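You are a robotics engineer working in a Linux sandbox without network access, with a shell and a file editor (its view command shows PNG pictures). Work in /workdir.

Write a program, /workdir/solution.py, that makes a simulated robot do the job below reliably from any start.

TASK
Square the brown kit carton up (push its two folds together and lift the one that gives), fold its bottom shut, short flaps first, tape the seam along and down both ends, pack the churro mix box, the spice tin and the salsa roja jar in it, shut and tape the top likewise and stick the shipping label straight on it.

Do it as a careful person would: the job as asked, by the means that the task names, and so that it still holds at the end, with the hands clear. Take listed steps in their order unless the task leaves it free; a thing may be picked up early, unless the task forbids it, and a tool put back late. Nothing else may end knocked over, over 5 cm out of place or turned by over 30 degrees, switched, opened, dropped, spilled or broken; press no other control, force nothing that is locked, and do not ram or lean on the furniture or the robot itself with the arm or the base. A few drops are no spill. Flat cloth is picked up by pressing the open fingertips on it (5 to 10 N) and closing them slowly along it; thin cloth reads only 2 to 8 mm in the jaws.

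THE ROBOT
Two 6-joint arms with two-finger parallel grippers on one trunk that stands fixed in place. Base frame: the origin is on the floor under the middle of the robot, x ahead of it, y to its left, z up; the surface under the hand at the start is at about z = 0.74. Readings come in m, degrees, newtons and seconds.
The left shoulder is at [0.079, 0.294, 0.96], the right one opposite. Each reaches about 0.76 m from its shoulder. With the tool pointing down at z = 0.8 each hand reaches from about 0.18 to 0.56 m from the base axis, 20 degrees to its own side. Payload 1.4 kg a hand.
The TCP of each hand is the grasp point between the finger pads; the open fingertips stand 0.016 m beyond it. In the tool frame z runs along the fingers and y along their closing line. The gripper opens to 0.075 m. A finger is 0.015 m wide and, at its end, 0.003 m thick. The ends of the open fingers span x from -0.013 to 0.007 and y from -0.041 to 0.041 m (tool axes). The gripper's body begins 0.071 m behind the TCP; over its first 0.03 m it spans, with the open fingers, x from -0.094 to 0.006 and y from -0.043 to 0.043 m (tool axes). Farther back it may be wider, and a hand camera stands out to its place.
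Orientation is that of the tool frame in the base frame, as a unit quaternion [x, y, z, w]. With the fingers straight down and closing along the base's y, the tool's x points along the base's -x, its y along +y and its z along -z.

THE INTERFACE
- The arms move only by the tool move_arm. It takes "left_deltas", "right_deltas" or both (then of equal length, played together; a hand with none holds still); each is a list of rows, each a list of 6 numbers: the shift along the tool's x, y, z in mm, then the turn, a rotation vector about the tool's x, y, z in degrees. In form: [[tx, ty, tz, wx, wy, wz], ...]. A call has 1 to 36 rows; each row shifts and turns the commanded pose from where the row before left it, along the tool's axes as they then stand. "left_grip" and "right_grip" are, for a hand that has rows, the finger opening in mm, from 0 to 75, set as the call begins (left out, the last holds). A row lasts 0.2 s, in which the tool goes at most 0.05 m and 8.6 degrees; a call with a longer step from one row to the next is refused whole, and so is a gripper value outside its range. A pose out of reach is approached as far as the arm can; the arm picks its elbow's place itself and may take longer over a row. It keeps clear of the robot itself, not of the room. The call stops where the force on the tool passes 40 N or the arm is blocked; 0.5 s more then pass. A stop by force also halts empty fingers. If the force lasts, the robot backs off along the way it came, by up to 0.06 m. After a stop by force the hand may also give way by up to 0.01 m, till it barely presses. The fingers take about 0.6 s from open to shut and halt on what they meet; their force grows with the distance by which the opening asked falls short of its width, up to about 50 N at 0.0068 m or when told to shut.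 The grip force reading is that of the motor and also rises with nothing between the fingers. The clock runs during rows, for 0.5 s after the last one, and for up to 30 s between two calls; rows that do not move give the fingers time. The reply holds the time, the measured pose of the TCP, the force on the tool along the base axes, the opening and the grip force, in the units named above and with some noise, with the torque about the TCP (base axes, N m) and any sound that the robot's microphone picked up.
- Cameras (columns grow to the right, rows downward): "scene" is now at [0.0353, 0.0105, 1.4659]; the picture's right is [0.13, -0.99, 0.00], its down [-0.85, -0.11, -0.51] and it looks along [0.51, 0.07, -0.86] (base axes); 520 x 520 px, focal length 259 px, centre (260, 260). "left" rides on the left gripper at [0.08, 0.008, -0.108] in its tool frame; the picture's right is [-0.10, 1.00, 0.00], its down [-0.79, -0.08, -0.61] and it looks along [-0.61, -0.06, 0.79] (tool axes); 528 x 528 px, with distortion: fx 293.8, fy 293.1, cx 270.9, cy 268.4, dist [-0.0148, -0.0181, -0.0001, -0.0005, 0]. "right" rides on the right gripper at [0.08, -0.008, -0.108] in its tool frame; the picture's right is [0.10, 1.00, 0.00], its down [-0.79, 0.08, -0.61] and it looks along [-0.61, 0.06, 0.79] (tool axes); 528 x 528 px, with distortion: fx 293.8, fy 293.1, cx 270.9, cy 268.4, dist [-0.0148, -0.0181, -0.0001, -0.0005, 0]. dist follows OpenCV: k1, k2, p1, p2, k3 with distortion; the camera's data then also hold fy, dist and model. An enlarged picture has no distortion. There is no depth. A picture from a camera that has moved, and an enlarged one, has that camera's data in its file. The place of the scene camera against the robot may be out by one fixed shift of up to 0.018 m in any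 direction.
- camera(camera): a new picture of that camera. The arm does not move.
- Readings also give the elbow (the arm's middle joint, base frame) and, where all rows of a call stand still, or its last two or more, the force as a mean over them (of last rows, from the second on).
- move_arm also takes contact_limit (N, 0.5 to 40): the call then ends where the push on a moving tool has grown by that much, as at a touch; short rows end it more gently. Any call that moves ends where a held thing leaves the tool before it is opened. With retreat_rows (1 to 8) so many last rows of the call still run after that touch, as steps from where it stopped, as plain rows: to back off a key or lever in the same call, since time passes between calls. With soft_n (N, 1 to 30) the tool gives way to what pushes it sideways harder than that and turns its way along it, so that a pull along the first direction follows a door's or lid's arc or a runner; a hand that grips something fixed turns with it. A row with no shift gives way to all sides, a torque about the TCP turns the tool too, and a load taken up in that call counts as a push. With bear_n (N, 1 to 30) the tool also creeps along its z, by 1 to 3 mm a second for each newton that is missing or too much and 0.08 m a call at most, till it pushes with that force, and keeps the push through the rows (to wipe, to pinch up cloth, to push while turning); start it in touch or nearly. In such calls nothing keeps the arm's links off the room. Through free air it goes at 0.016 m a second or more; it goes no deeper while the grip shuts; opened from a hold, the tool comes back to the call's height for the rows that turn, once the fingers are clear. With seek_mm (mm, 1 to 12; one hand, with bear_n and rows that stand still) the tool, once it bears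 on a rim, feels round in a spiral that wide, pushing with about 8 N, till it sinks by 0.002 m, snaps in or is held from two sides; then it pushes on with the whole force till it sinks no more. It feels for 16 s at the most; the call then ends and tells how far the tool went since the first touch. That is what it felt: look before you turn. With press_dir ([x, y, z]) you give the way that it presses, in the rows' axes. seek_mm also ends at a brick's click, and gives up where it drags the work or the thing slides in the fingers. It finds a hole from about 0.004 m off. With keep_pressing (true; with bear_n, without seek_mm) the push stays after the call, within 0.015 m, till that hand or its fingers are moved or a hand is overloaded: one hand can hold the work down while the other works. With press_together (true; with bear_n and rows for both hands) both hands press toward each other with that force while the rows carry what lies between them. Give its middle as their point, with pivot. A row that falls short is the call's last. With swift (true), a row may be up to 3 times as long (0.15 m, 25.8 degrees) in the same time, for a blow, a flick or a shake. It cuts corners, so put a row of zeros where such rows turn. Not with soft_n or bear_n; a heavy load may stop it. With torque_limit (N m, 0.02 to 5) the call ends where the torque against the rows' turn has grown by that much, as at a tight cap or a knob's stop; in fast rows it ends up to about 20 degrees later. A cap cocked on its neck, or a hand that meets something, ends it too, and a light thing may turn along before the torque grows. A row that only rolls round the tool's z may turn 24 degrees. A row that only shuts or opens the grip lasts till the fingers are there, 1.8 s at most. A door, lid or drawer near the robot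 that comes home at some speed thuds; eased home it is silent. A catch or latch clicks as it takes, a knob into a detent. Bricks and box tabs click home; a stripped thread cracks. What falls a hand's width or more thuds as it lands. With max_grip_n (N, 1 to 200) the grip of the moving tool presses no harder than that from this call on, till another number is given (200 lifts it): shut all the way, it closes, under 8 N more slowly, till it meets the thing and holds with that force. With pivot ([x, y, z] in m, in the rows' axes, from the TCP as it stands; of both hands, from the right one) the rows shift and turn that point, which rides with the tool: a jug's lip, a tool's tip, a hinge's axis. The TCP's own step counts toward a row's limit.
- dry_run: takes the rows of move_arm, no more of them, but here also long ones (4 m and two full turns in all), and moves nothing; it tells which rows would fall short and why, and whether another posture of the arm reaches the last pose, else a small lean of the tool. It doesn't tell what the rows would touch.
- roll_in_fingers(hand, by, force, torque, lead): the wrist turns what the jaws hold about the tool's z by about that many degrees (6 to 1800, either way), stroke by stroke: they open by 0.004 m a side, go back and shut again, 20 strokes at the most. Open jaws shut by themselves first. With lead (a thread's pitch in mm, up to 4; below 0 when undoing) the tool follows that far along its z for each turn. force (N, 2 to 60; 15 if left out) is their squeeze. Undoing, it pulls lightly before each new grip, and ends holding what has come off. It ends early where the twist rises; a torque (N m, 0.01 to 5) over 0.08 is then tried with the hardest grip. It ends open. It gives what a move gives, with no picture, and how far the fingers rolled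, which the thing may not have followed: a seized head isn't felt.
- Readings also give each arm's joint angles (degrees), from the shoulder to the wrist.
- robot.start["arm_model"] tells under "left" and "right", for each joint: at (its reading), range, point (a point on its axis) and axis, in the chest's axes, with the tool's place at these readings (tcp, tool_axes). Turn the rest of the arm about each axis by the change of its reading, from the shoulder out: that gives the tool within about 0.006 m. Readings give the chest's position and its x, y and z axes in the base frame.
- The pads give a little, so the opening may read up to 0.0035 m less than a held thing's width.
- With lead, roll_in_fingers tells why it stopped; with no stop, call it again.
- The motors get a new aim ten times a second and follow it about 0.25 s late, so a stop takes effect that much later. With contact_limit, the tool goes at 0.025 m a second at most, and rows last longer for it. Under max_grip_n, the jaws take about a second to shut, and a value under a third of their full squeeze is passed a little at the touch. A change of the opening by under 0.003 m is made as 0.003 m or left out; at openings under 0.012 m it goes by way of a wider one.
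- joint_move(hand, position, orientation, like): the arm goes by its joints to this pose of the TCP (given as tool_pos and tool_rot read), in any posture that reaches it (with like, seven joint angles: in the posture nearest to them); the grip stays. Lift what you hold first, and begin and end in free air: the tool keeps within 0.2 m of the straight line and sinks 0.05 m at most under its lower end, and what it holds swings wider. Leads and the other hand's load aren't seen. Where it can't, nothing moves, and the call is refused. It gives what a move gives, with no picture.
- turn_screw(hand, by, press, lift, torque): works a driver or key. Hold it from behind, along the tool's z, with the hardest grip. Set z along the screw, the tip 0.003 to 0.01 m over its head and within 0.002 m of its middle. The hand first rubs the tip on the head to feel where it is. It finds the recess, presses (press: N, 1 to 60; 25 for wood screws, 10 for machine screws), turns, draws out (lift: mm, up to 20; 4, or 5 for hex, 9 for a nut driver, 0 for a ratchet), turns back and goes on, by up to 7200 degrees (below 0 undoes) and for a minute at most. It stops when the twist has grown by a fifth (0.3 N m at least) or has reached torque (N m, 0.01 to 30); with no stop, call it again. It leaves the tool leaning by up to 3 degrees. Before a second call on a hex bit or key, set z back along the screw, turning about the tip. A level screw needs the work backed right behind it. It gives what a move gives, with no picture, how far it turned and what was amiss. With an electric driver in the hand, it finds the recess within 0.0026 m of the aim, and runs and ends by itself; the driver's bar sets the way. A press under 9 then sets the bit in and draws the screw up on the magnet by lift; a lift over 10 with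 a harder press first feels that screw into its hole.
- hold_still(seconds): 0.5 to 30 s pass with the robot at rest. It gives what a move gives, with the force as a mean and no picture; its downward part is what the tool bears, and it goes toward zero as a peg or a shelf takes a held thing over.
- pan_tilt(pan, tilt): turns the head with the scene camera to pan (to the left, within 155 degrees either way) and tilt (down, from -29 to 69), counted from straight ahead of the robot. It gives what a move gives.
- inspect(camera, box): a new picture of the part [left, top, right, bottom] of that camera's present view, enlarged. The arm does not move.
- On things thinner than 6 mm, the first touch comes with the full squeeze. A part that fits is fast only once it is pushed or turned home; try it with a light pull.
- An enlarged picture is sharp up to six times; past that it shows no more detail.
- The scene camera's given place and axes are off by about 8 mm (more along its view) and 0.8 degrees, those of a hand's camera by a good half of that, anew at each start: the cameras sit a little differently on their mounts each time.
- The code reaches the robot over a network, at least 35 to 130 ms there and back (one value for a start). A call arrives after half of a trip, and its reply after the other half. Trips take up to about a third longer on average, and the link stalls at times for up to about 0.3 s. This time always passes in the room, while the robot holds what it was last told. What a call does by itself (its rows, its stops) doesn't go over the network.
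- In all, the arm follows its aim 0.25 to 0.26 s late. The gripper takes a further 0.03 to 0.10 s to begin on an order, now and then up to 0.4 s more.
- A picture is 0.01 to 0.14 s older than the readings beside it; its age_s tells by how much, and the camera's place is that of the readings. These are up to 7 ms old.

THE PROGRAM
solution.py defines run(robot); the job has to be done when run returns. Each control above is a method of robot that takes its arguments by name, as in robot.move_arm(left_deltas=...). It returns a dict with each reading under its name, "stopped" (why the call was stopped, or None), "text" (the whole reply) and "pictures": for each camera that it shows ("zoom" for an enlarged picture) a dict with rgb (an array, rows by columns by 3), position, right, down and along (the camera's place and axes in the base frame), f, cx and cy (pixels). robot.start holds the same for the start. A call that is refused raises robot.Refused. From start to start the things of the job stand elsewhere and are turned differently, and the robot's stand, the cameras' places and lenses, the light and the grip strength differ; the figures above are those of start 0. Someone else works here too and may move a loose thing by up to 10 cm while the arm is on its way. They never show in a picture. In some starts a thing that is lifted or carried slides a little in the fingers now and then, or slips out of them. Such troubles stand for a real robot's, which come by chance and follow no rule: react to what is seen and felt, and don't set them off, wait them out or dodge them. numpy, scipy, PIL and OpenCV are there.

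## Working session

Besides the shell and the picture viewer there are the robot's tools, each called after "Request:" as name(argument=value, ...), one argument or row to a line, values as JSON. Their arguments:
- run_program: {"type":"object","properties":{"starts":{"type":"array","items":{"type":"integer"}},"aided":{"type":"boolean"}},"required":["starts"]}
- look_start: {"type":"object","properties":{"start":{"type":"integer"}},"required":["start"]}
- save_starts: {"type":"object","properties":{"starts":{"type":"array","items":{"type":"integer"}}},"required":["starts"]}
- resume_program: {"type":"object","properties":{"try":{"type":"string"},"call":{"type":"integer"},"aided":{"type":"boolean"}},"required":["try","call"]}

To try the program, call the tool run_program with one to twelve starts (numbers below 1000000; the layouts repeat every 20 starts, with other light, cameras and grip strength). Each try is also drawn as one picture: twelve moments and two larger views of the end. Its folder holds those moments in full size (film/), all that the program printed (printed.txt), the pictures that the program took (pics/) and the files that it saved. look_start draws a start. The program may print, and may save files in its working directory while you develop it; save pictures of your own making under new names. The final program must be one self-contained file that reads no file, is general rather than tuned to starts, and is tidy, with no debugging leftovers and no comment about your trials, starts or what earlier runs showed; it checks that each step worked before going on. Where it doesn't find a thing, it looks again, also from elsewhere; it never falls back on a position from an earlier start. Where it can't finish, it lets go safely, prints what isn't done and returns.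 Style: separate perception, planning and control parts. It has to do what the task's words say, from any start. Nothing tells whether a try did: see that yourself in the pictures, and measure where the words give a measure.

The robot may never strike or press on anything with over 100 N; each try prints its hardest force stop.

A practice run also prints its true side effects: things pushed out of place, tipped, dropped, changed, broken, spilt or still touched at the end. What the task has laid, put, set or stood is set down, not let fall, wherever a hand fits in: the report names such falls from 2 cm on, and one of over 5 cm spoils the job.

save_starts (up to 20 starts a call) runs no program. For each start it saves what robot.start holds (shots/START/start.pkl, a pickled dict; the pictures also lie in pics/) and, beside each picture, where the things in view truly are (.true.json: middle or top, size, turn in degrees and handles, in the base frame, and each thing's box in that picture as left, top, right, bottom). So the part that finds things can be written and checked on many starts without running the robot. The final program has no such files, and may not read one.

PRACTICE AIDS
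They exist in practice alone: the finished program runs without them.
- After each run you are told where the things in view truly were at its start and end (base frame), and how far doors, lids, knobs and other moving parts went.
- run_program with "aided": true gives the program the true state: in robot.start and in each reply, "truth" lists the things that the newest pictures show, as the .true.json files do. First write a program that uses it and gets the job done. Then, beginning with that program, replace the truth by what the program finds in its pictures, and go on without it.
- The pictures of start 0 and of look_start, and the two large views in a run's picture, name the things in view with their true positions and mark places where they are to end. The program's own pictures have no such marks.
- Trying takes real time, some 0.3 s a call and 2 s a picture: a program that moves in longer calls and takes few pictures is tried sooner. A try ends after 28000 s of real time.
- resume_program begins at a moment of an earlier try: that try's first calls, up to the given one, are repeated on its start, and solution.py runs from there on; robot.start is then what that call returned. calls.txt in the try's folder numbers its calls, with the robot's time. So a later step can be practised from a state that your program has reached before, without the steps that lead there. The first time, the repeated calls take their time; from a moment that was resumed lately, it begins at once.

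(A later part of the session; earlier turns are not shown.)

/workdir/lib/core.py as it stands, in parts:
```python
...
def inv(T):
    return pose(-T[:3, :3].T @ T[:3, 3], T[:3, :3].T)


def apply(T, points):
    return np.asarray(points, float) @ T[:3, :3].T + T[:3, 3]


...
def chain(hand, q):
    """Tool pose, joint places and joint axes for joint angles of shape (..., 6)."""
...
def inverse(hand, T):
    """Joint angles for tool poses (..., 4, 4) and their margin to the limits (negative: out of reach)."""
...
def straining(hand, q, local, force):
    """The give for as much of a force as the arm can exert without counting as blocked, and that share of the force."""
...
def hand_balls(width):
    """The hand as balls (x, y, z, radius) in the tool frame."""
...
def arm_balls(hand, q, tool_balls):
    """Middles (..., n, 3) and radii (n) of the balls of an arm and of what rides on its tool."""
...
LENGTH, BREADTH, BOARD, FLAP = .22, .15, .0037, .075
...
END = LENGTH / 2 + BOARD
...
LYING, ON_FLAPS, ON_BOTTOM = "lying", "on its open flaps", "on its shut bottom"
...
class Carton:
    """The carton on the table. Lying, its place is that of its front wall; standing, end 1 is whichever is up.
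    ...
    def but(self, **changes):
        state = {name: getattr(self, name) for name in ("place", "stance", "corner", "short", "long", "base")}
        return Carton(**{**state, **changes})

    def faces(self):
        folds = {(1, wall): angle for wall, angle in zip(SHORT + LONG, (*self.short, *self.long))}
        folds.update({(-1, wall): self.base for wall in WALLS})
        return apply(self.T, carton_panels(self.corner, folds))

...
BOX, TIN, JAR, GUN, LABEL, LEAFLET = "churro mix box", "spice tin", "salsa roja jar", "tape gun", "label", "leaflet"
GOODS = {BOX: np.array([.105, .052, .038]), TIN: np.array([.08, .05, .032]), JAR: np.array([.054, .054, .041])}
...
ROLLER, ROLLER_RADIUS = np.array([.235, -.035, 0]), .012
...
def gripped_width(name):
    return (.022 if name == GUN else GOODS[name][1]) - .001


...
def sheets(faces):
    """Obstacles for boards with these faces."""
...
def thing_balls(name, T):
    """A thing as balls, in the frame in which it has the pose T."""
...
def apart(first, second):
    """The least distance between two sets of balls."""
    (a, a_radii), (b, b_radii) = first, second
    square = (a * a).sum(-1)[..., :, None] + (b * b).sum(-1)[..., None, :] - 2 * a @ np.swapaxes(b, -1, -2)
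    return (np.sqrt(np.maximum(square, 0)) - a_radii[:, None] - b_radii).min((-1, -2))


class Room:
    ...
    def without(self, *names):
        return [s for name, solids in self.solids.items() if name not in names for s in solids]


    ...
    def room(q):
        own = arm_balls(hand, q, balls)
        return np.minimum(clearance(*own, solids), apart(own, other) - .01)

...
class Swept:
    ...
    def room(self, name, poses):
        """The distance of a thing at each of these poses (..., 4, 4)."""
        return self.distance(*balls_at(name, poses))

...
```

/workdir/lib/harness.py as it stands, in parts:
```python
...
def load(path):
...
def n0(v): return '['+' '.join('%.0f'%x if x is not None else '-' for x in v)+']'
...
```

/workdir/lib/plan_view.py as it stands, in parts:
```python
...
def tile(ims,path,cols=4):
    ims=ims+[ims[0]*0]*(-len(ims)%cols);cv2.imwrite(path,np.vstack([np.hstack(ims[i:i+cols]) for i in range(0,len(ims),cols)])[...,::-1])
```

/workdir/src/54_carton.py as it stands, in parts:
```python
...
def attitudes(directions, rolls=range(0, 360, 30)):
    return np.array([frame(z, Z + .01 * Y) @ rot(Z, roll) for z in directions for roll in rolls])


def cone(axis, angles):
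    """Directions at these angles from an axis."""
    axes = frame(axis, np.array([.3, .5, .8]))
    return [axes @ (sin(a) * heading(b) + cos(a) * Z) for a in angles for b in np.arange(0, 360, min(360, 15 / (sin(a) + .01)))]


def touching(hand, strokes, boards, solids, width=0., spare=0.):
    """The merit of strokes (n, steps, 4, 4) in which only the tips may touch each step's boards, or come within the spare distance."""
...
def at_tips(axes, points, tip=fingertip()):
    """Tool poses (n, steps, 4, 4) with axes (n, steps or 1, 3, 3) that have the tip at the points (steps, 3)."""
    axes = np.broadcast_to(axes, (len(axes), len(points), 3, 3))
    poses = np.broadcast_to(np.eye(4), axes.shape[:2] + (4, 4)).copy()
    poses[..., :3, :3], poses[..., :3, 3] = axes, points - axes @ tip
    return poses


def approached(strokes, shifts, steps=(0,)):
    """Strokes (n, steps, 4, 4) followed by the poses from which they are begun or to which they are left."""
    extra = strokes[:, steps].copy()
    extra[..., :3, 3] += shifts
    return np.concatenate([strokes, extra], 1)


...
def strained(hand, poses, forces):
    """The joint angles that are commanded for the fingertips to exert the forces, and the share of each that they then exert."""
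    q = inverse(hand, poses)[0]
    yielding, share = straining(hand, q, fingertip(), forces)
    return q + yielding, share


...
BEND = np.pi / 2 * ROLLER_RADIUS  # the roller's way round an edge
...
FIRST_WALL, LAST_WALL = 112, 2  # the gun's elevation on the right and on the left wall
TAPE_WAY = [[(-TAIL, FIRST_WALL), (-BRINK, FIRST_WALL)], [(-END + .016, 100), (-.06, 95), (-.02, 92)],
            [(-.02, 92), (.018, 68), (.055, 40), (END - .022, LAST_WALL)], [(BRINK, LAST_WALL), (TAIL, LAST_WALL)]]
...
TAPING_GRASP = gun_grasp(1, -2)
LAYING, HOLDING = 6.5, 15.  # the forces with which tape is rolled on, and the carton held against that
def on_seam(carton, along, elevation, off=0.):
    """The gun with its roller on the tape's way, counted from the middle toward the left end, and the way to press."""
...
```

```bash
cd /workdir; sed -n 110,172p src/50_room.py; sed -n 1,75p src/54_carton.py
```

```text
def joint_line(hand, a, b, step=.02):
    """Joint angles from a to b, so close that no part of the arm jumps farther than the step."""
    travel = np.radians(np.abs(b - a)) @ [.5, .5, .4, .28, .22, .14]
    return np.linspace(a, b, 2 + int(travel / step))


def find_route(hand, start, goal, balls, solids, other, known=(), ample=.025):
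    """Joint waypoints from start to goal that keep clear of the obstacles and of the other arm's balls; known ones are tried too."""
    def room(q):
        own = arm_balls(hand, q, balls)
        return np.minimum(clearance(*own, solids), apart(own, other) - .01)

    ends = np.array([start, goal])
    end_room, end_tools = room(ends), forward(hand, ends)

    def passable(q):
        away = np.linalg.norm(forward(hand, q)[:, None, :3, 3] - end_tools[:, :3, 3], axis=-1)
        return room(q) >= np.minimum((end_room - .003 + .15 * away).min(1), ample)

    if passable(joint_line(hand, start, goal)).all():
        return [start, goal]
    random = np.random.default_rng(0)
    near = [shifted(backed(T, back), up * Z) for T in end_tools for back in (0, .05, .1) for up in (0, .05, .11, .2)]
    q, margin = inverse(hand, np.array(near))
    nodes = np.vstack([ends, q[margin > 1], rest_angles(hand), *known])
    blocked = set()
    for count in (30, 80, 150):
        mixes = start + (goal - start) * random.uniform(-.1, 1.1, (count, 6)) + random.normal(0, 1, (count, 6)) * [15, 20, 20, 25, 20, 20]
        mixes = np.clip(mixes, LIMITS[:, 0] + 3, LIMITS[:, 1] - 3)
        mixes = mixes[np.abs(inverse(hand, forward(hand, mixes))[0] - mixes).max(1) < .1]
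        nodes = np.vstack([nodes, mixes[passable(mixes)]])
        cost = np.linalg.norm((nodes[:, None] - nodes) * [1.5, 1.5, 1.2, .8, .7, .5], axis=-1) + 15
        queue, done = [(cost[0, 1], 0., [0])], set()
        for _ in range(400):
            if not queue:
                break
            _, length, path = heapq.heappop(queue)
            last, leg = path[-1], tuple(path[-2:])
            if last in done or leg in blocked:
                continue
            if len(leg) == 2 and not passable(joint_line(hand, *nodes[list(leg)])).all():
                blocked.add(leg)
                continue
            if last == 1:
                return list(nodes[path])
            done.add(last)
            for k in set(range(len(nodes))) - done:
                heapq.heappush(queue, (length + cost[last, k] + cost[k, 1] * (k != 1), length + cost[last, k], path + [k]))
    if ample > .02:
        return find_route(hand, start, goal, balls, solids, other, known, .012)
    raise Failure(f"no clear way for the {hand} arm")


def rest_pose(hand):
    """Where a hand waits, out of the way and of the cameras' sight."""
    out = heading(55 * SIDE[hand])
    return pose([.06, .3 * SIDE[hand], 1.03] + .27 * out, frame(-Z + .15 * out, -out))


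def rest_angles(hand):
    return inverse(hand, rest_pose(hand))[0]


# ======================================================================================
# Planning: strokes on the carton
# ======================================================================================

SKID = .006  # so far open, the right hand's lower finger rides on the table and the upper one meets the fold
FOLD_TIPS = {LEFT: fingertip(0, -1), RIGHT: fingertip(SKID, 1)}
SQUEEZE, CARTON_WEIGHT = 10., .9


def poses_of(aims):
    return np.array([aim.T for aim in aims])


def fold_aim(carton, hand, style, along, up, force=(0, 0), lean=51):
    """A fingertip at a place in the carton's cross-section."""
    tilt, skew = style
    R = rot(Z, skew) @ rot(X, tilt) @ frame(SIDE[hand] * sin(lean) * X - cos(lean) * Z, -Y)
    return Aim(carton.ground @ placed(R, FOLD_TIPS[hand], np.array([along, 0, up])),
               carton.ground[:3, :3] @ [force[0], 0, force[1]], FOLD_TIPS[hand])


def raising(carton, styles, corner, push, slack=0.):
    """Both hands on the two folds at this corner angle, pushed toward each other."""
    fold = np.array([LENGTH / 2, BOARD]) + (BREADTH + slack) * np.array([cos(corner), sin(corner)])
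    force = push * unit(fold + [LENGTH / 2, 0])
    lean = np.interp(corner, [50, 100], [51, 62])
    return {LEFT: fold_aim(carton, LEFT, styles[LEFT], -LENGTH / 2 - slack, .002, (force[0], -3), lean),
            RIGHT: fold_aim(carton, RIGHT, styles[RIGHT], *fold, -force)}


def skidding(carton, styles, off, up, push=0., press=0.):
    """Both hands beside the folds of the flat carton."""
    return {LEFT: fold_aim(carton, LEFT, styles[LEFT], -LENGTH / 2 - off, .002 + up, (push, -press)),
            RIGHT: fold_aim(carton, RIGHT, styles[RIGHT], LENGTH / 2 + BREADTH + off, .007 + up, (-push, -press))}


def squaring_strokes(carton, styles):
    steps = [skidding(carton, styles, .02, up) for up in (.04, 0)] + [raising(carton, styles, c, 0) for c in (30, 70, 100, 135)]
    return {hand: poses_of([step[hand] for step in steps]) for hand in HANDS}


def plan_squaring(places, table, solids):
    """For each place of the flat carton: each hand's tilt and skew for squaring it there, and a score."""
    styles = {LEFT: [(tilt, skew) for tilt in (0, 10, 20) for skew in (-15, 0, 15)], RIGHT: [(0, skew) for skew in (-25, -12, 0)]}
    origin = Carton((0, 0, 0), corner=FLAT)
    strokes = {hand: np.array([squaring_strokes(origin, dict.fromkeys(HANDS, style))[hand] for style in styles[hand]])
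               for hand in HANDS}
    dislikes = {hand: np.abs(np.array(styles[hand]) - [10 * (hand == LEFT), 0]).sum(1) / 100 for hand in HANDS}
    outline = edge_points(origin.faces())
    for place in places:
        T = planar(*place, 0)
        if min(apply(T, [[-.14, 0, 0], [.29, 0, 0]])[:, 0]) < table[0] + .04 or clearance(apply(T, outline), .008, solids[1:]) < 0:
            yield None, -9
        else:
            scores = {hand: graded(merit(hand, T @ strokes[hand], hand_balls(0), solids, .005), dislikes[hand]) for hand in HANDS}
            yield {hand: styles[hand][scores[hand].argmax()] for hand in HANDS}, sum(s.max() for s in scores.values())


def attitudes(directions, rolls=range(0, 360, 30)):
    return np.array([frame(z, Z + .01 * Y) @ rot(Z, roll) for z in directions for roll in rolls])


def cone(axis, angles):
    """Directions at these angles from an axis."""
    axes = frame(axis, np.array([.3, .5, .8]))
    return [axes @ (sin(a) * heading(b) + cos(a) * Z) for a in angles for b in np.arange(0, 360, min(360, 15 / (sin(a) + .01)))]


def touching(hand, strokes, boards, solids, width=0., spare=0.):
    """The merit of strokes (n, steps, 4, 4) in which only the tips may touch each step's boards, or come within the spare distance."""
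    balls = hand_balls(width)
    merits = merit(hand, strokes, balls, solids, .012)
    away = np.linalg.norm(balls[:, None, :3] - [fingertip(width, finger) for finger in (-1, 1)], axis=-1).min(1)
```

```bash
cd /workdir; sed -n 285,390p src/54_carton.py; sed -n 398,406p src/54_carton.py
```

```text
    points, normals = map(np.array, zip(*(on_flap(carton, wall, angle, radius, along) for angle, radius in steps)))
    radial = np.array([on_flap(carton, wall, angle, radius + 1, along)[0] for angle, radius in steps]) - points
    strokes = at_tips(axes, points)
    out, ahead = (np.einsum("nsij,si->nsj", strokes[..., :3, :3], axis) @ (finger_edges(0) - fingertip()).T for axis in (radial, normals))
    off, more = (np.where(out < reach - np.array(steps)[:, 1:], ahead, 0).max(-1) for reach in (FLAP, FLAP + .01))
    strokes[..., :3, 3] -= off[..., None] * normals
    return strokes, normals, off, unit(.01 * normals - (more - off)[..., None] * radial)


CREASED = 27  # the angle at which a short flap rests after its creasing


def plan_creasing(carton, wall, solids):
    """Bending a flap in between the jaws, which unlike a push cannot set a loose carton askew."""
    plans = []
    for deepest in (54, 50, 45):
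        bends = -np.array([0, .33 * deepest, .66 * deepest, deepest, CREASED])
        plan, score = plan_flap_grip(carton, 1, wall, np.array([carton.T] * len(bends)), bends, solids)
        plans.append((plan, score + (deepest - 47) / 10 * (score > -9)))
    return max(plans, key=lambda plan: plan[1])


def plan_overbending(carton, solids):
    """Each hand bends its creased short flap far past level with its shut fingers, which may lie along it at last."""
    steps = [(0, .058), (30, .058), (58, .056), (85, .052), (108, .052), (128, .055), (152, .058)]
    boards = [sheets(carton.but(short=max(angle, CREASED)).faces()) for angle, _ in steps[:-2]]
    boards += 2 * [sheets(carton.faces()[[0, 2, 5, 9]])]
    styles = np.array(list(itertools.product(range(0, 24, 4), (-20, -10, 0, 10, 20), (-20, -10, 0, 10, 20))))
    strokes, scores, pushes = {}, {}, {}
    for hand in HANDS:
        axes = np.array([carton.lid[:3, :3] @ rot(X, roll) @ rot(Y, -SIDE[hand] * lean) @ frame(-Z, heading(yaw - 90))
                         for lean, yaw, roll in styles])
        strokes[hand], pushes[hand], off, _ = against_flap(carton, hand, steps, axes[:, None], -.025)
        merits = touching(hand, strokes[hand], boards, solids)
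        scores[hand] = graded(merits, np.abs(styles - [8, 0, 0]) @ [.01, .005, .008] + 60 * np.maximum(off[:, -1] - .004, 0))
    poses, score = pick_pair(strokes, scores, dict.fromkeys(HANDS, hand_balls(0)), .02)
    return (poses, pushes), score


ALONG_SEAM = {LEFT: -.055, RIGHT: .015}  # where each hand works on the long flaps
PLOUGHING = [(0, .06), (18, .056), (36, .054), (54, .055), (72, .056), (90, .053)]
GRIPPING_GAP, HOLDING_GAP = .06, .042  # of the left fingers round the near flap, and on both flaps
PINNING, BACKING = 19., 4.5  # the forces that hold the flaps down, and the carton against a push
SPREADING = 10, 11, 13, PINNING
SPRUNG = 50  # the angle to which a shut long flap springs back


def ploughs(carton, hand, axes):
    """Strokes, with the poses to come from, in which the shut fingers' side bears steeply on a long flap's edge; and their pushes."""
    strokes, _, _, pushes = against_flap(carton, "back" if hand == LEFT else "front", PLOUGHING, axes, ALONG_SEAM[hand])
    return approached(strokes, -.025 * pushes[:, :1]), pushes


def plan_long_flaps(carton, solids):
    """The right hand ploughs the far flap down while the left grips the near one, and pins it while the left ploughs the near one
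    down, twists on the spot and spreads its fingers over both."""
    R, count = carton.lid[:3, :3], len(PLOUGHING)

    def boards(far, near):
        return sheets(carton.but(short=90, long=np.minimum([far, near], 90)).faces())

    def awkward(pushes):
        return np.abs(np.degrees(np.arcsin(-pushes[:, :3, 2])) - 50).max(1) / 30

    def weak(hand, poses):
        return 5 * (1 - strained(hand, poses, -PINNING * Z)[1])

    def steady(strokes, *forces):
        return np.broadcast_to(forces, (len(strokes), len(forces), 3))

    pins = attitudes(cone(unit([-.5, .1, -1]), (0, 12, 24)), range(0, 360, 20))
    axes = np.concatenate([R @ np.array([rot(X, roll * share) for share in (1, 1, 1, .7, .35, 0)]) @ pins[:, None] for roll in (0, 15, 30)])
    right, pushes = ploughs(carton, RIGHT, axes)
    usable = awkward(pushes) < .8
    right, pushes = right[usable], pushes[usable]
    merits = touching(RIGHT, right[:, [*range(count + 1), count - 1]],
                      [boards(angle + 25, 0) for angle, _ in PLOUGHING] + [boards(0, 0), boards(90, 25) + boards(90, 45) + boards(90, 65)], solids)
    scores = {RIGHT: graded(merits, awkward(pushes) + 1 + right[:, count - 1, 2, 2] + weak(RIGHT, right[:, count - 1]))}
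    forces = {RIGHT: np.concatenate([10 * pushes, steady(right, 0 * Z, *[R @ [0, -BACKING, -PINNING]] * count, *[-PINNING * Z] * 5)], 1)}

    styles = np.array(list(itertools.product((10, 20, 28, 36, 45), (-10, 0, 10, 20), (-60, -90), (0, 10, 20))))
    leans = np.array([rot(Y, -lean) @ frame(-Z, -X) for lean in styles[:, 0]])
    holds = np.array([rot(Z, yaw) for yaw in styles[:, 1]]) @ leans

    def twisted(share, least=0):
        return np.array([R @ rot(X, max(roll * share, least)) @ hold @ rot(Z, twist * share) for hold, (_, _, twist, roll) in zip(holds, styles)])[:, None]

    left, pushes = ploughs(carton, LEFT, twisted(1))
    grip, normal = on_flap(carton, "back", 0, .048, ALONG_SEAM[LEFT])
    spot = on_flap(carton, "back", *PLOUGHING[-1], ALONG_SEAM[LEFT])[0][None]
    left = np.concatenate([left, at_tips(twisted(.5, 8), spot), at_tips(twisted(0, 8), spot),
                           *(at_tips(twisted(0, roll), spot, fingertip(HOLDING_GAP, -1)) for roll in (8, 0)),
                           approached(at_tips(R @ leans[:, None], grip[None] + BOARD / 2 * normal, 0 * Z), .055 * Z)], 1)
    merits = touching(LEFT, left, [boards(90, angle + 25) for angle, _ in PLOUGHING], solids)
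    scores[LEFT] = graded(merits, awkward(pushes) + np.abs(styles[:, :2] - [20, 0]) @ [.01, .005] + weak(LEFT, left[:, count + 4]))
    forces[LEFT] = np.concatenate([steady(left, *[R @ [0, BACKING, -4]] * (count + 1)), 10 * pushes, steady(left, 0 * Z, *np.outer(SPREADING, -Z))], 1)
    steps = {LEFT: [-2] * (count + 1) + [*range(count + 5)], RIGHT: [*range(count + 1)] + [count - 1] * (count + 5)}
    poses, score = pick_pair({LEFT: left[:, steps[LEFT]], RIGHT: right[:, steps[RIGHT]]}, scores,
                             {LEFT: hand_balls(HOLDING_GAP), RIGHT: hand_balls(0)}, .02, forces)
    if poses is None:
        return None, score
    strokes = {LEFT: poses[LEFT][count + 1:-4], RIGHT: poses[RIGHT][:count + 1]}
    pushes = {hand: ploughs(carton, hand, strokes[hand][None, :count, :3, :3])[1][0] for hand in HANDS}
    return (poses[LEFT][0], strokes, pushes, poses[LEFT][-4:]), score


BEND = np.pi / 2 * ROLLER_RADIUS  # the roller's way round an edge
BRINK, TAIL = END + BEND + .012, END + BEND + .052  # where the tape is pressed on a wall, from above down
FIRST_WALL, LAST_WALL = 112, 2  # the gun's elevation on the right and on the left wall
TAPE_WAY = [[(-TAIL, FIRST_WALL), (-BRINK, FIRST_WALL)], [(-END + .016, 100), (-.06, 95), (-.02, 92)],
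            [(-.02, 92), (.018, 68), (.055, 40), (END - .022, LAST_WALL)], [(BRINK, LAST_WALL), (TAIL, LAST_WALL)]]
CUTTING = [(TAIL + .015, 40, .008), (TAIL + .015, 65, .02), (TAIL + .015, 65, .05)]
TAPING_GRASP = gun_grasp(1, -2)
LAYING, HOLDING = 6.5, 15.  # the forces with which tape is rolled on, and the carton held against that
```

```bash
cd /workdir; sed -n 75,135p src/54_carton.py; cat > /tmp/a2.py <<'E'
import sys,glob,pickle,re
sys.path.insert(0,'lib')
from harness import *
job,_,_=pickle.load(open('runs/055_start7/ck_2.pkl','rb'))
solids=job.room.without('carton',GUN,*GOODS)
for st in (ON_FLAPS,):
  for place in ((.412,-.154,-86),(.421,-.147,-85),(.435,-.15,-85)):
    carton=Carton(place,st,short=90,long=90)
    steps = [on_seam(carton, *step) for step in ((END + BEND, LAST_WALL, .02), *TAPE_WAY[-1])]
    q = inverse(RIGHT, np.array([gun @ TAPING_GRASP for gun, _ in steps]))[0]
    pressing = q + straining(RIGHT, q, apply(inv(TAPING_GRASP), ROLLER), (LAYING + 1) * steps[-1][1])[0]
    bare = hand_balls(gripped_width(GUN))
    bodies = arm_balls(RIGHT, q, np.vstack([bare, thing_balls(GUN, inv(TAPING_GRASP))])), arm_balls(RIGHT, np.vstack([q, pressing]), bare)
    if place[0]==.412: print('right q',q.round(0),'places',chain(RIGHT,q[1])[1].round(3),chain(RIGHT,q[1])[0].round(2))
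    axes = attitudes(cone(-Z, (0, 12, 20, 30, 40,50,60)))
    spots = np.array(list(itertools.product((-.09,-.06,-.03, 0, .03,.06), (-.06,-.04, 0, .04), [BOARD])))
    holds = np.concatenate([at_tips(axes[:, None], apply(carton.lid, [spot])) for spot in spots])
    merits = touching(LEFT, approached(holds, .03 * Z), [sheets(carton.but(short=90, long=90).faces())], solids)
    holds, spots, merits = holds[merits > 0], spots.repeat(len(axes), 0)[merits > 0], merits[merits > 0]
    commanded, share = strained(LEFT, holds[:, 0], -HOLDING * Z)
    rooms = np.array([np.concatenate([apart(arm_balls(LEFT, l, hand_balls(0)), (middles.reshape(-1, 3), np.tile(radii, len(middles)))) for l in np.array_split(left,20)])
             for left, (middles, radii) in zip((inverse(LEFT, holds[:, 0])[0], commanded), bodies)])
    sc=np.minimum(rooms.min(0),merits*.04)*(share>.9)
    print(place)
    for x in np.unique(spots[:,0]):
        for y in np.unique(spots[:,1]):
            m=np.flatnonzero((spots[:,0]==x)&(spots[:,1]==y))
            if len(m):
                k=m[sc[m].argmax()]
                if sc[k]>.02: print('  ',n0(spots[k]*1e3),n0(rooms[:,k]*1e3),'%.2f'%merits[k],'%.2f'%share[k],n0(holds[k,0,:3,2]*100),n0(holds[k,0,:3,0]*100))
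E
python /tmp/a2.py
```

```text
    away = np.linalg.norm(balls[:, None, :3] - [fingertip(width, finger) for finger in (-1, 1)], axis=-1).min(1)
    body = np.c_[balls[:, :3], balls[:, 3] + np.minimum(.08 * away - .002, .004)][away > .012]
    for k, step in enumerate(boards):
        keep = merits > 0
        middles, radii = arm_balls(hand, inverse(hand, strokes[keep, k])[0], body)
        merits[keep] = np.minimum(merits[keep], (clearance(middles, radii, step) + .005 - spare) / (.008 + spare))
    return merits


def at_tips(axes, points, tip=fingertip()):
    """Tool poses (n, steps, 4, 4) with axes (n, steps or 1, 3, 3) that have the tip at the points (steps, 3)."""
    axes = np.broadcast_to(axes, (len(axes), len(points), 3, 3))
    poses = np.broadcast_to(np.eye(4), axes.shape[:2] + (4, 4)).copy()
    poses[..., :3, :3], poses[..., :3, 3] = axes, points - axes @ tip
    return poses


def approached(strokes, shifts, steps=(0,)):
    """Strokes (n, steps, 4, 4) followed by the poses from which they are begun or to which they are left."""
    extra = strokes[:, steps].copy()
    extra[..., :3, 3] += shifts
    return np.concatenate([strokes, extra], 1)


def graded(merits, dislikes):
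    return np.where(merits > 0, merits - dislikes, -9)


def pick(strokes, merits, dislikes):
    scores = graded(merits, dislikes)
    return strokes[scores.argmax()], scores.max()


def strained(hand, poses, forces):
    """The joint angles that are commanded for the fingertips to exert the forces, and the share of each that they then exert."""
    q = inverse(hand, poses)[0]
    yielding, share = straining(hand, q, fingertip(), forces)
    return q + yielding, share


STRAINED_SLACK = .012  # the robot keeps the commanded postures apart as well, but they need less room


def pick_pair(strokes, scores, balls, enough=.03, forces=None):
    """The best stroke of each hand among those in which the two arms keep apart, step by step."""
    best, bodies = {}, {}
    for hand in HANDS:
        usable = np.flatnonzero(scores[hand] > -9)
        if not len(usable):
            return None, -9
        poses = strokes[hand][usable]
        q = np.stack([inverse(hand, poses)[0]] + ([strained(hand, poses, forces[hand][usable])[0]] if forces else []), 1)
        middles, radii = arm_balls(hand, q, balls[hand])
        intrusion = (radii - SIDE[hand] * middles[..., 1]).max(-1).mean((1, 2))
        chosen = np.union1d(*(np.argsort(weight * intrusion - scores[hand][usable])[:12] for weight in (0, 25)))
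        best[hand], bodies[hand] = usable[chosen], (middles[chosen], radii)
    slack = STRAINED_SLACK * np.arange(1 + bool(forces))
    room = np.array([(apart((middles, bodies[LEFT][1]), bodies[RIGHT]).min(-1) + slack).min(-1) for middles in bodies[LEFT][0]])
    joint = graded(np.minimum(1.5 * room / enough - .5, 1), 1 - (scores[LEFT][best[LEFT], None] + scores[RIGHT][best[RIGHT]]) / 2)
    chosen = np.unravel_index(joint.argmax(), joint.shape)
    return {hand: strokes[hand][best[hand][k]] for hand, k in zip(HANDS, chosen)}, joint.max()
right q [[ 72.  59.  76. -45. 156. -88.]
 [ 72.  57.  83. -51. 156. -88.]
 [ 72.  63.  82. -56. 156. -88.]] places [[ 0.06  -0.3    0.96 ]
 [ 0.066 -0.281  0.96 ]
 [ 0.137 -0.07   1.103]
 [ 0.2    0.121  0.951]
 [ 0.224  0.191  0.951]
 [ 0.224  0.191  0.951]] [[ 0.1  -0.    0.99  0.39]
 [-0.99  0.03  0.1   0.16]
 [-0.03 -1.    0.    0.95]
 [ 0.    0.    0.    1.  ]]
(0.412, -0.154, -86)
   [-90 -40 4] [23 25] 1.00 1.00 [50 0 -87] [-74 -52 -43]
   [-60 -40 4] [22 27] 1.00 1.00 [44 -24 -87] [-79 -56 -24]
   [-60 0 4] [28 24] 1.00 0.97 [26 -43 -87] [85 53 -1]
   [-30 -60 4] [32 22] 0.84 1.00 [-13 -63 -77] [93 20 -32]
(0.421, -0.147, -85)
   [-90 -60 4] [32 26] 1.00 1.00 [50 0 -87] [-74 -52 -43]
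   [-90 -40 4] [23 27] 1.00 1.00 [50 0 -87] [-74 -52 -43]
   [-60 -60 4] [39 20] 1.00 1.00 [12 -32 -94] [93 37 -0]
   [-60 -40 4] [32 24] 0.96 1.00 [12 -32 -94] [93 37 -0]
   [-60 0 4] [30 24] 1.00 0.97 [26 -43 -87] [85 53 -1]
   [-30 -60 4] [32 24] 1.00 1.00 [2 -50 -87] [85 46 -25]
   [-30 -40 4] [34 24] 0.86 0.91 [36 -53 -77] [-93 -18 -32]
(0.435, -0.15, -85)
   [-90 -60 4] [32 26] 1.00 1.00 [50 0 -87] [-74 -52 -43]
   [-90 -40 4] [23 31] 1.00 1.00 [50 0 -87] [-74 -52 -43]
   [-90 0 4] [21 22] 0.91 1.00 [63 15 -77] [-52 -65 -55]
   [-60 -60 4] [32 26] 1.00 1.00 [31 -15 -94] [-79 -59 -16]
   [-60 -40 4] [40 25] 0.86 1.00 [12 -32 -94] [93 37 -0]
   [-60 0 4] [30 29] 1.00 0.94 [26 -43 -87] [85 53 -1]
   [-30 -60 4] [26 29] 1.00 1.00 [26 -43 -87] [-85 -53 1]
   [-30 -40 4] [37 26] 1.00 1.00 [44 -24 -87] [-79 -56 -24]
   [-30 0 4] [31 22] 1.00 0.97 [54 -35 -77] [-65 40 -64]
   [0 -60 4] [32 23] 0.82 0.94 [-13 -63 -77] [93 20 -32]
   [0 -40 4] [32 24] 0.91 0.91 [36 -53 -77] [-79 26 -55]
```

```bash
cd /workdir; grep -v crowded runs/055_start7/log.txt | sed -n '/FAIL seal.tape.lay/,$p' | cut -c1-200 | head -30; ./tt 055 7 218 260 | cut -c1-150; cat runs/055_start7/printed.txt | tail -5
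```

```text
[209 376s] FAIL seal/tape/lay/roll the tape does not take
Traceback (most recent call last):
  File "/workdir/lib/core.py", line 2030, in travel
    routes[hand] = find_route(hand, at[hand], targets[hand], balls[hand], solids, other, self.routes[hand])
                   ~~~~~~~~~~^^^^^^^^^^^^^^^^^^^^^^^^^^^^^^^^^^^^^^^^^^^^^^^^^^^^^^^^^^^^^^^^^^^^^^^^^^^^^^
  File "/workdir/lib/core.py", line 1068, in find_route
    return find_route(hand, start, goal, balls, solids, other, known, .012)
  File "/workdir/lib/core.py", line 1069, in find_route
    raise Failure(f"no clear way for the {hand} arm")
core.Failure: no clear way for the right arm
[241]  text: the right forearm leant on something, up to 7 N
Traceback (most recent call last):
  File "/workdir/lib/core.py", line 2314, in put
    rig.travel({hand: shifted(at, (.04 if load.name == GUN else .02) * Z)})
    ~~~~~~~~~~^^^^^^^^^^^^^^^^^^^^^^^^^^^^^^^^^^^^^^^^^^^^^^^^^^^^^^^^^^^^^
  File "/workdir/lib/core.py", line 2030, in travel
    routes[hand] = find_route(hand, at[hand], targets[hand], balls[hand], solids, other, self.routes[hand])
                   ~~~~~~~~~~^^^^^^^^^^^^^^^^^^^^^^^^^^^^^^^^^^^^^^^^^^^^^^^^^^^^^^^^^^^^^^^^^^^^^^^^^^^^^^
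  File "/workdir/lib/core.py", line 1068, in find_route
    return find_route(hand, start, goal, balls, solids, other, known, .012)
  File "/workdir/lib/core.py", line 1069, in find_route
    raise Failure(f"no clear way for the {hand} arm")
core.Failure: no clear way for the right arm
[247 456s] end
218 let_go/back_off R lag[-23 -15 -3] F[11 -3 -4] w22 | [355 -153 866] -86 91 c87 [90 91 90 91]  
225 let_go/back_off R lag[-0 0 -43] F[1 0 -4] w22 | [355 -153 866] -86 91 c87 [90 91 90 91]  
227 let_go/back_off L lag[4 3 29] F[-1 -1 -1] w0 R lag[-1 -0 -35] F[1 -1 -2] w22 | [355 -153 866] -86 91 c87 [90 91 90 91]  
229 let_go/back_off R lag[-1 0 -41] F[-8 3 -6] w22 | [355 -153 866] -86 91 c87 [90 91 90 91]  
231 let_go/back_off R lag[-1 -0 -40] F[-8 2 -6] w22 | [355 -153 866] -86 91 c87 [90 91 90 91]  
233 let_go/back_off R lag[-0 0 -44] F[1 -0 -4] w22 | [355 -153 866] -86 91 c87 [90 91 90 91]  
235 let_go/back_off L lag[2 1 29] F[4 2 2] w0 R lag[-2 0 -38] F[13 -5 -1] w22 | [355 -153 866] -86 91 c87 [90 91 90 91]  
236 let_go/back_off R lag[-1 1 -38] F[12 -4 -1] w22 | [355 -153 866] -86 91 c87 [90 91 90 91]  
237 let_go/back_off R lag[-2 -0 -35] F[-3 0 -5] w22 | [355 -153 866] -86 91 c87 [90 91 90 91]  
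239 let_go/back_off R lag[-3 0 -45] F[-9 3 -6] w22 | [355 -153 866] -86 91 c87 [90 91 90 91]  
241 let_go/back_off L lag[-1 0 29] F[-3 -2 -2] w0 R lag[-4 -1 -25] F[-6 1 -5] w22 | [355 -153 866] -86 91 c87 [90 91 90 91]  
243 let_go/back_off R lag[-1 -0 -42] F[14 -3 -1] w22 | [355 -153 866] -86 91 c87 [90 91 90 91]  
245 let_go/back_off R lag[-2 0 -36] F[7 -2 -2] w22 | [355 -153 866] -86 91 c87 [90 91 90 91]  
247 let_go/back_off R lag[-2 1 -37] F[12 -4 -0] w22 | [355 -153 866] -86 91 c87 [90 91 90 91]  
```

```bash
cd /workdir; for s in 4 14 17; do echo == $s; grep -E "FAIL|DONE|heard|stopped|leant" runs/055_start$s/log.txt | cut -c1-150; done
```

```text
== 4
[21 20s] DONE 0 finding the things
[50 103s] DONE 1 squaring the carton
[54 124s] FAIL stand_up/roll_up/lead/expect_carton the carton is not where it was
[65 156s] DONE 2 standing it bottom up
[77 181s] FAIL seal/fold_short_flaps/crease/expect_carton the carton is not where it was
[89 201s] FAIL whole/seal/fold_short_flaps/crease the carton went askew under a short flap
[199]  text: heard: snap
[206 386s] FAIL _run_module_as_main/_run_code/whole/seal the tape does not hold the flaps
[272]  text: heard: snap
[279 504s] DONE 3 shutting and taping its bottom
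[300 542s] FAIL _run_code/whole/turn_over/turn the carton did not turn
[313 576s] DONE 4 turning it over
[343 620s] DONE 5 packing the churro mix box
[357 643s] DONE 6 packing the spice tin
[372 670s] DONE 7 packing the salsa roja jar
[479 835s] FAIL lay/roll/wrapd/bear the roller has run off the carton
[482]  text: heard: snap
== 14
[22 35s] DONE 0 finding the things
[61 135s] DONE 1 squaring the carton
[71 159s] DONE 2 standing it bottom up
[165 302s] FAIL lay/roll/wrapd/bear the roller has run off the carton
[168]  text: heard: snap
[216 374s] FAIL lay/roll/wrapd/bear the roller has run off the carton
[219]  text: heard: snap
[282 464s] FAIL lay/roll/wrapd/bear the roller has run off the carton
[285]  text: heard: snap
[356]  text: heard: snap
[363 596s] DONE 3 shutting and taping its bottom
[381 648s] DONE 4 turning it over
[404 687s] DONE 5 packing the churro mix box
[419 712s] DONE 6 packing the spice tin
[434 739s] DONE 7 packing the salsa roja jar
[517 865s] FAIL lay/roll/wrapd/bear the roller has run off the carton
[612]  text: the right forearm leant on something, up to 6 N
[613]  text: the right forearm leant on something, up to 6 N
[619]  text: heard: snap
[628]  text: heard: snap
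[636]  text: heard: thud, thud
[657 1052s] FAIL whole/seal/put/find the tape gun is not to be seen
[661 1056s] DONE 8 shutting and taping its top
  !stopped move_arm stopped in row 1 (right hand): the force on the tool passed its limit at 40 N (the readings are from after the stop); the commande
[694 1084s] FAIL whole/stick_label/lay_label/grip stopped in row 1 (right hand): the force on the tool passed its limit at 40 N (the readings are from
[718 1110s] DONE 9 sticking the label on
[719 1110s] FAIL whole/return_gun/carry/plan_transfer no way to carry the tape gun
[728 1122s] FAIL whole/return_gun/carry/plan_transfer no way to carry the tape gun
[737 1133s] FAIL whole/return_gun/carry/plan_transfer no way to carry the tape gun
[746 1145s] FAIL whole/return_gun/carry/plan_transfer no way to carry the tape gun
[748 1148s] FAIL whole/return_gun/carry/plan_transfer no way to carry the tape gun
== 17
[21 22s] DONE 0 finding the things
[50 106s] DONE 1 squaring the carton
[60 139s] DONE 2 standing it bottom up
[184]  text: heard: snap
[191 352s] DONE 3 shutting and taping its bottom
[209 406s] DONE 4 turning it over
[234 447s] DONE 5 packing the churro mix box
[254 478s] DONE 6 packing the spice tin
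[269 506s] DONE 7 packing the salsa roja jar
[400]  text: heard: snap
[411 724s] FAIL _run_module_as_main/_run_code/whole/seal the tape does not hold the flaps
[482]  text: heard: snap
[492 855s] FAIL _run_module_as_main/_run_code/whole/seal the tape does not hold the flaps
[561]  text: heard: snap
[568 976s] FAIL _run_module_as_main/_run_code/whole/seal the tape does not hold the flaps
[639]  text: heard: snap
[646 1100s] FAIL _run_module_as_main/_run_code/whole/seal the tape does not hold the flaps
    b.attempt(*step[1:]);say('DONE',k,step[0]);save(b,str(k))
```

```bash
cd /workdir; grep -E "bear|FAIL|sight|heard|crowded|stopped" runs/055_start14/log.txt | cut -c1-140 | awk 'NR<=62' | grep -B7 "FAIL" | head -40; echo; grep -E "bear|FAIL|sight|heard|crowded|stopped" runs/055_start4/log.txt | cut -c1-140 | grep -B9 "run off";  grep -E "bear|FAIL|sight|heard|crowded|stopped" runs/055_start14/log.txt | cut -c1-140 | grep -B6 "^.517.*run off"
```

```text
[160 297s] sight [] 0  at [162 2 -47] true [171 2 -25] box[6 -1 0] F [-0 -1 0] e [0 0 0]
[162 299s] bear [-185 112 2] 8  at [126 -4 -45] true [130 -2 -22] box[6 -1 0] F [-2 1 -1] e [8 0 1]
[164 301s] bear [-185 112] 4 RIP at [125 -1 -45] true [129 2 -23] box[6 -1 0] F [-7 2 -2] e [11 0 1]
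[165 302s] FAIL lay/roll/wrapd/bear the roller has run off the carton
[168]  text: heard: snap
[209 368s] sight [] 0  at [161 0 -45] true [178 1 -9] box[7 2 -0] F [-0 2 -0] e [0 0 0]
[211 370s] bear [-185 112 2] 16  at [126 -6 -42] true [129 -5 -9] box[7 2 -0] F [-1 1 -1] e [16 0 3]
[213 371s] bear [-185 112 2] 1  at [126 -0 -45] true [129 1 -12] box[7 2 -0] F [-4 3 -2] e [16 -0 3]
[215 373s] bear [-185 112] 3 RIP at [125 -2 -44] true [128 1 -11] box[7 1 -0] F [-8 3 -3] e [20 -0 3]
[216 374s] FAIL lay/roll/wrapd/bear the roller has run off the carton
[219]  text: heard: snap
[275 458s] sight [] 0  at [162 1 -46] true [174 0 -18] box[8 2 -0] F [-0 1 -0] e [0 0 0]
[277 460s] bear [-185 112 2] 12  at [126 -5 -43] true [130 -5 -17] box[8 2 -0] F [-2 1 -1] e [12 0 2]
[279 461s] bear [-185 112 2] 1  at [126 -1 -45] true [127 1 -19] box[8 2 -0] F [-4 3 -3] e [13 0 2]
[281 463s] bear [-185 112] 3 RIP at [125 -2 -46] true [128 -1 -22] box[8 2 -0] F [-7 2 -2] e [16 0 2]
[282 464s] FAIL lay/roll/wrapd/bear the roller has run off the carton
--
[350 568s] bear [145 2] 2  at [-126 -4 -7] true [-123 2 -13] box[9 2 -0] F [6 1 -0] e [-5 0 5]
[351 569s] bear [185 2 6] 0 RIP at [-126 -3 -39] true [-121 4 -43] box[9 3 -0] F [7 1 -1] e [-5 0 5]
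[356]  text: heard: snap
[510 858s] sight [] 0  at [161 1 -47] true [173 5 -16] box[7 -1 -1] F [-0 -1 0] e [0 0 0]
[512 860s] bear [-185 112 2] 12  at [126 -5 -42] true [127 1 -14] box[7 -1 -1] F [-2 2 -2] e [12 0 2]
[514 862s] bear [-185 112 2] 0  at [126 1 -46] true [129 6 -17] box[7 -1 -1] F [-3 1 -1] e [12 -0 2]
[516 864s] bear [-185 112] 3 RIP at [125 -0 -45] true [130 5 -15] box[7 -1 -1] F [-7 2 -2] e [15 -0 2]
[517 865s] FAIL lay/roll/wrapd/bear the roller has run off the carton

[459 804s] bear [-20 92 6] -0 RIP at [11 -1 16] true [10 -2 13] box[3 -4 -1] F [-0 -1 -5] e [-2 -1 6]
[462 811s] bear [18 68 6] -1 RIP at [-17 -0 16] true [-16 -2 13] box[3 -4 -1] F [-0 1 -7] e [-3 -1 5]
[463 813s] bear [55 40 6] 0 RIP at [-52 -3 16] true [-50 -5 11] box[3 -4 -1] F [-0 1 -7] e [-2 -1 3]
[464 815s] bear [92 2 6] 1 RIP at [-87 1 16] true [-87 -1 10] box[3 -4 -1] F [-1 -1 -6] e [-0 -1 3]
[470 826s] bear [145 2 2] 4 RIP at [-126 -3 -3] true [-121 -6 -10] box[2 -3 -1] F [2 0 -1] e [-4 -0 3]
[472 828s] bear [145 2] 6  at [-125 -6 -3] true [-108 -7 -10] box[2 4 -1] F [4 -0 -1] e [-9 -0 3]
[473 829s] bear [185 2 6] 2  at [-126 -6 -38] true [-101 -7 -44] box[2 11 -1] F [5 0 -1] e [-11 -0 3]
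[476 832s] bear [145 2 2] -0  at [-126 -2 -5] true [-101 -6 -14] box[2 11 -1] F [3 0 -0] e [-11 -1 3]
[478 833s] bear [145 2] 13  at [-124 -8 -4] true [-82 -10 -13] box[3 16 -1] F [2 -0 -0] e [-23 -1 3]
[479 835s] FAIL lay/roll/wrapd/bear the roller has run off the carton
[351 569s] bear [185 2 6] 0 RIP at [-126 -3 -39] true [-121 4 -43] box[9 3 -0] F [7 1 -1] e [-5 0 5]
[356]  text: heard: snap
[510 858s] sight [] 0  at [161 1 -47] true [173 5 -16] box[7 -1 -1] F [-0 -1 0] e [0 0 0]
[512 860s] bear [-185 112 2] 12  at [126 -5 -42] true [127 1 -14] box[7 -1 -1] F [-2 2 -2] e [12 0 2]
[514 862s] bear [-185 112 2] 0  at [126 1 -46] true [129 6 -17] box[7 -1 -1] F [-3 1 -1] e [12 -0 2]
[516 864s] bear [-185 112] 3 RIP at [125 -0 -45] true [130 5 -15] box[7 -1 -1] F [-7 2 -2] e [15 -0 2]
[517 865s] FAIL lay/roll/wrapd/bear the roller has run off the carton
```

```bash
cd /workdir; ./tt 055 14 158 166 | cut -c1-200; ./tt 055 4 468 480 | cut -c1-200
```

```text
158 take_gun/take L lag[9 -13 -4] F[2 -3 17] w42 R lag[-2 3 -2] F[5 4 -6] w22 | [355 -158 866] -87 90 c88 [90 94 90 92]  
159 tape/come/travel L lag[9 -13 -4] F[2 -3 17] w42 R lag[2 1 1] F[2 3 -4] w22 | [355 -158 866] -87 90 c88 [90 94 90 92]  
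161 come/glide L lag[9 -13 -4] F[2 -3 16] w42 R lag[1 1 3] F[2 2 -4] w22 | [355 -158 866] -87 90 c88 [90 94 90 92]  
162 wrapd/bear L lag[9 -13 -4] F[1 -2 16] w42 R lag[-8 -4 2] F[3 -1 -2] w22 | [355 -158 866] -87 90 c88 [90 94 90 92]  
163 land/glide L lag[9 -13 -4] F[3 -2 17] w42 R lag[1 2 3] F[1 2 -6] w22 | [355 -158 866] -87 90 c88 [90 94 90 92]  
164 wrapd/bear L lag[8 -13 -4] F[1 -3 17] w42 R lag[-4 -1 3] F[10 -1 -3] w22 | [355 -158 866] -87 90 c88 [90 94 90 92] heard: rip 
165 wrapd/bear L lag[4 -12 -4] F[1 -2 17] w42 R lag[-44 -19 7] F[0 0 -5] w22 | [355 -158 866] -87 90 c88 [90 94 90 92] heard: rip 
166 let_go/back_off L lag[3 2 7] F[-5 -6 -1] w42 R lag[-1 -1 2] F[0 0 -4] w22 | [355 -158 866] -87 90 c88 [90 94 90 92]  
468 seal/tape L lag[-3 -5 -6] F[2 1 11] w0 | [505 -147 792] -88 90 c88 [90 91 90 93]  
469 tape/glide L lag[-3 -5 -6] F[-1 0 10] w0 R lag[1 -2 1] F[-8 3 -10] w22 | [505 -147 792] -88 90 c88 [90 91 90 93]  
470 wrapd/bear L lag[-2 -5 -6] F[-0 -1 10] w0 R lag[5 -3 5] F[2 -2 -2] w22 | [505 -147 792] -88 90 c88 [90 91 90 93] heard: rip 
471 land/glide L lag[-2 -5 -6] F[1 1 10] w0 R lag[2 -2 5] F[-3 1 -5] w22 | [505 -147 792] -88 90 c88 [90 91 90 93]  
472 wrapd/bear L lag[5 -4 -6] F[0 -1 8] w0 R lag[13 -6 6] F[-1 -2 -2] w22 | [505 -147 792] -88 90 c88 [90 91 90 93]  
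473 wrapd/bear L lag[12 -5 -6] F[3 0 6] w0 R lag[9 -6 11] F[-6 -1 -2] w22 | [505 -147 792] -88 90 c88 [90 91 90 93]  
474 roll/glide L lag[12 -5 -6] F[2 -0 7] w0 R lag[5 -4 7] F[7 -3 1] w22 | [505 -147 792] -88 90 c88 [90 91 90 93]  
475 roll/glide L lag[12 -5 -6] F[1 -1 7] w0 R lag[5 -3 0] F[-3 3 -8] w22 | [505 -147 792] -88 90 c88 [90 91 90 93]  
476 wrapd/bear L lag[12 -5 -6] F[-1 -2 7] w0 R lag[-0 -2 3] F[-12 3 -8] w22 | [505 -147 792] -88 90 c88 [90 91 90 93]  
477 land/glide L lag[12 -5 -6] F[2 -1 7] w0 R lag[2 -2 2] F[-3 -1 -4] w22 | [505 -147 792] -88 90 c88 [90 91 90 93]  
478 wrapd/bear L lag[17 -6 -6] F[2 -1 5] w0 R lag[18 -10 4] F[-9 2 -5] w22 | [505 -147 792] -88 90 c88 [90 91 90 93]  
479 wrapd/bear L lag[19 -7 -6] F[1 -2 6] w0 R lag[26 -14 10] F[-6 1 -3] w22 | [505 -147 792] -88 90 c88 [90 91 90 93]  
480 let_go/back_off L lag[6 2 12] F[-4 -2 -2] w0 R lag[8 -4 -5] F[-4 1 -8] w22 | [505 -147 792] -88 90 c88 [90 91 90 93]  
```

```bash
cd /workdir; ./tt 055 17 390 401 | cut -c1-170; ./tt 055 15 399 412 | cut -c1-170;  ./tt 055 4 480 500 | cut -c1-170; grep -v crowded runs/055_start4/log.txt | sed -n '/^.479.*FAIL/,$p' | cut -c1-200 | head -12; grep " see" runs/055_start4/log.txt | tail -3
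```

```text
390 seal/tape L lag[-8 -3 -4] F[3 1 14] w0 | [506 -136 792] -86 90 c88 [90 91 90 92]  
391 tape/glide L lag[-8 -3 -5] F[-0 -0 13] w0 R lag[2 -3 1] F[-3 1 -8] w22 | [506 -136 792] -86 90 c88 [90 91 90 92]  
392 wrapd/bear L lag[-7 -3 -5] F[-1 -0 14] w0 R lag[2 -3 3] F[-2 -1 -3] w22 | [506 -136 792] -86 90 c88 [90 91 90 92] heard: rip 
393 land/glide L lag[-7 -3 -5] F[0 1 13] w0 R lag[-1 -2 2] F[-0 -1 -5] w22 | [506 -136 792] -86 90 c88 [90 91 90 92]  
394 wrapd/bear L lag[-7 -3 -5] F[1 0 13] w0 R lag[2 -3 2] F[-4 -0 -4] w22 | [506 -136 792] -86 90 c88 [90 91 90 92]  
395 wrapd/bear L lag[-6 -3 -5] F[0 0 13] w0 R lag[2 -3 11] F[-6 -0 -1] w22 | [506 -136 792] -86 90 c88 [90 91 90 92] heard: rip 
396 tape/glide L lag[-6 -3 -5] F[1 1 14] w0 R lag[-1 -0 5] F[5 -3 -2] w22 | [506 -136 792] -86 90 c88 [90 91 90 92]  
397 lift_left/lift_off L lag[-0 -1 -1] F[-1 -0 -1] w0 | [506 -136 792] -86 90 c88 [90 91 90 92]  
398 lift_left/rest/travel L lag[-1 -3 -2] F[-0 1 -1] w0 | [506 -136 792] -86 90 c88 [90 91 90 92]  
399 tape/glide R lag[0 2 5] F[4 -1 -2] w22 | [506 -136 792] -86 90 c88 [90 91 90 92]  
401 seal/put/travel R lag[-3 0 5] F[-6 -7 -4] w22 | [506 -136 792] -86 90 c88 [90 91 90 92]  
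399 seal/tape L lag[-6 -5 -7] F[2 1 12] w0 | [511 -138 792] -84 90 c87 [90 91 90 93]  
400 tape/glide L lag[-5 -6 -8] F[1 2 13] w0 R lag[2 -3 0] F[-7 3 -9] w22 | [511 -138 792] -84 90 c87 [90 91 90 93]  
401 wrapd/bear L lag[-5 -6 -8] F[-0 1 13] w0 R lag[5 -5 3] F[-8 4 -9] w22 | [511 -138 792] -84 90 c87 [90 91 90 93] heard: rip 
402 land/glide L lag[-5 -5 -8] F[1 1 14] w0 R lag[-1 -2 2] F[4 -2 -3] w22 | [511 -138 792] -84 90 c87 [90 91 90 93]  
403 wrapd/bear L lag[-5 -6 -8] F[1 1 13] w0 R lag[2 -3 3] F[-10 1 -6] w22 | [511 -138 792] -84 90 c87 [90 91 90 93]  
404 wrapd/bear L lag[-4 -5 -8] F[2 1 14] w0 R lag[1 -2 10] F[-0 -3 1] w22 | [511 -138 792] -84 90 c87 [90 91 90 93] heard: rip 
405 tape/glide L lag[-5 -5 -8] F[2 1 13] w0 R lag[6 -1 16] F[-2 -0 -4] w22 | [511 -138 792] -84 90 c87 [90 91 90 93]  
406 lift_left/lift_off L lag[0 0 -1] F[-1 1 -0] w0 | [511 -138 792] -84 90 c87 [90 91 90 93]  
407 lift_left/rest/travel L lag[-1 1 2] F[-2 3 1] w0 | [511 -138 792] -84 90 c87 [90 91 90 93]  
408 tape/glide R lag[57 -1 15] F[-9 2 -10] w22 | [511 -138 792] -84 90 c87 [90 91 90 93]  
410 seal/put/travel R lag[-718 98 143] F[3 -2 -3] w22 | [511 -138 792] -84 90 c87 [90 91 90 93] heard: snap 
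412 seal/put R lag[-716 102 187] F[3 -2 -4] w22 | [511 -138 792] -84 90 c87 [90 91 90 93]  
480 let_go/back_off L lag[6 2 12] F[-4 -2 -2] w0 R lag[8 -4 -5] F[-4 1 -8] w22 | [505 -147 792] -88 90 c88 [90 91 90 93]  
481 let_go/back_off L lag[5 4 20] F[8 4 2] w0 R lag[16 -5 -7] F[-2 1 -6] w22 | [505 -147 792] -88 90 c88 [90 91 90 93]  
482 let_go/back_off R lag[13 -5 -10] F[-5 3 -9] w22 | [505 -147 792] -88 90 c88 [90 91 90 93] heard: snap 
483 let_go/back_off L lag[5 1 16] F[7 4 1] w0 R lag[14 -5 0] F[-1 0 -7] w22 | [505 -147 792] -88 90 c88 [90 91 90 93]  
484 let_go/back_off L lag[3 3 18] F[5 4 1] w0 R lag[15 -4 -3] F[-0 0 -8] w22 | [505 -147 792] -88 90 c88 [90 91 90 93]  
485 let_go/back_off L lag[2 1 17] F[0 -0 -0] w0 R lag[16 -4 -6] F[-3 1 -7] w22 | [505 -147 792] -88 90 c88 [90 91 90 93]  
[479 835s] FAIL lay/roll/wrapd/bear the roller has run off the carton
[482]  text: heard: snap
Traceback (most recent call last):
  File "/workdir/lib/core.py", line 2030, in travel
    routes[hand] = find_route(hand, at[hand], targets[hand], balls[hand], solids, other, self.routes[hand])
                   ~~~~~~~~~~^^^^^^^^^^^^^^^^^^^^^^^^^^^^^^^^^^^^^^^^^^^^^^^^^^^^^^^^^^^^^^^^^^^^^^^^^^^^^^
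  File "/workdir/lib/core.py", line 1068, in find_route
    return find_route(hand, start, goal, balls, solids, other, known, .012)
  File "/workdir/lib/core.py", line 1069, in find_route
    raise Failure(f"no clear way for the {hand} arm")
core.Failure: no clear way for the right arm
Traceback (most recent call last):
[416 747s]  see shut_long_flaps/expect_carton 0.63 on its sh [428 -144 -86] c86 [90 90 0 0] err [-1 3 0] c88 [-2 85 0 93]
[438 774s]  see seal/measure_for_taping 0.41 on its sh [425 -146 -87] c87 [90 90 90 90] err [-2 4 1] c88 [90 91 89 93]
[441 777s]  see seal/measure_for_taping 0.32 on its sh [427 -148 -87] c88 [90 90 90 90] err [-1 2 1] c88 [90 91 89 93]
```

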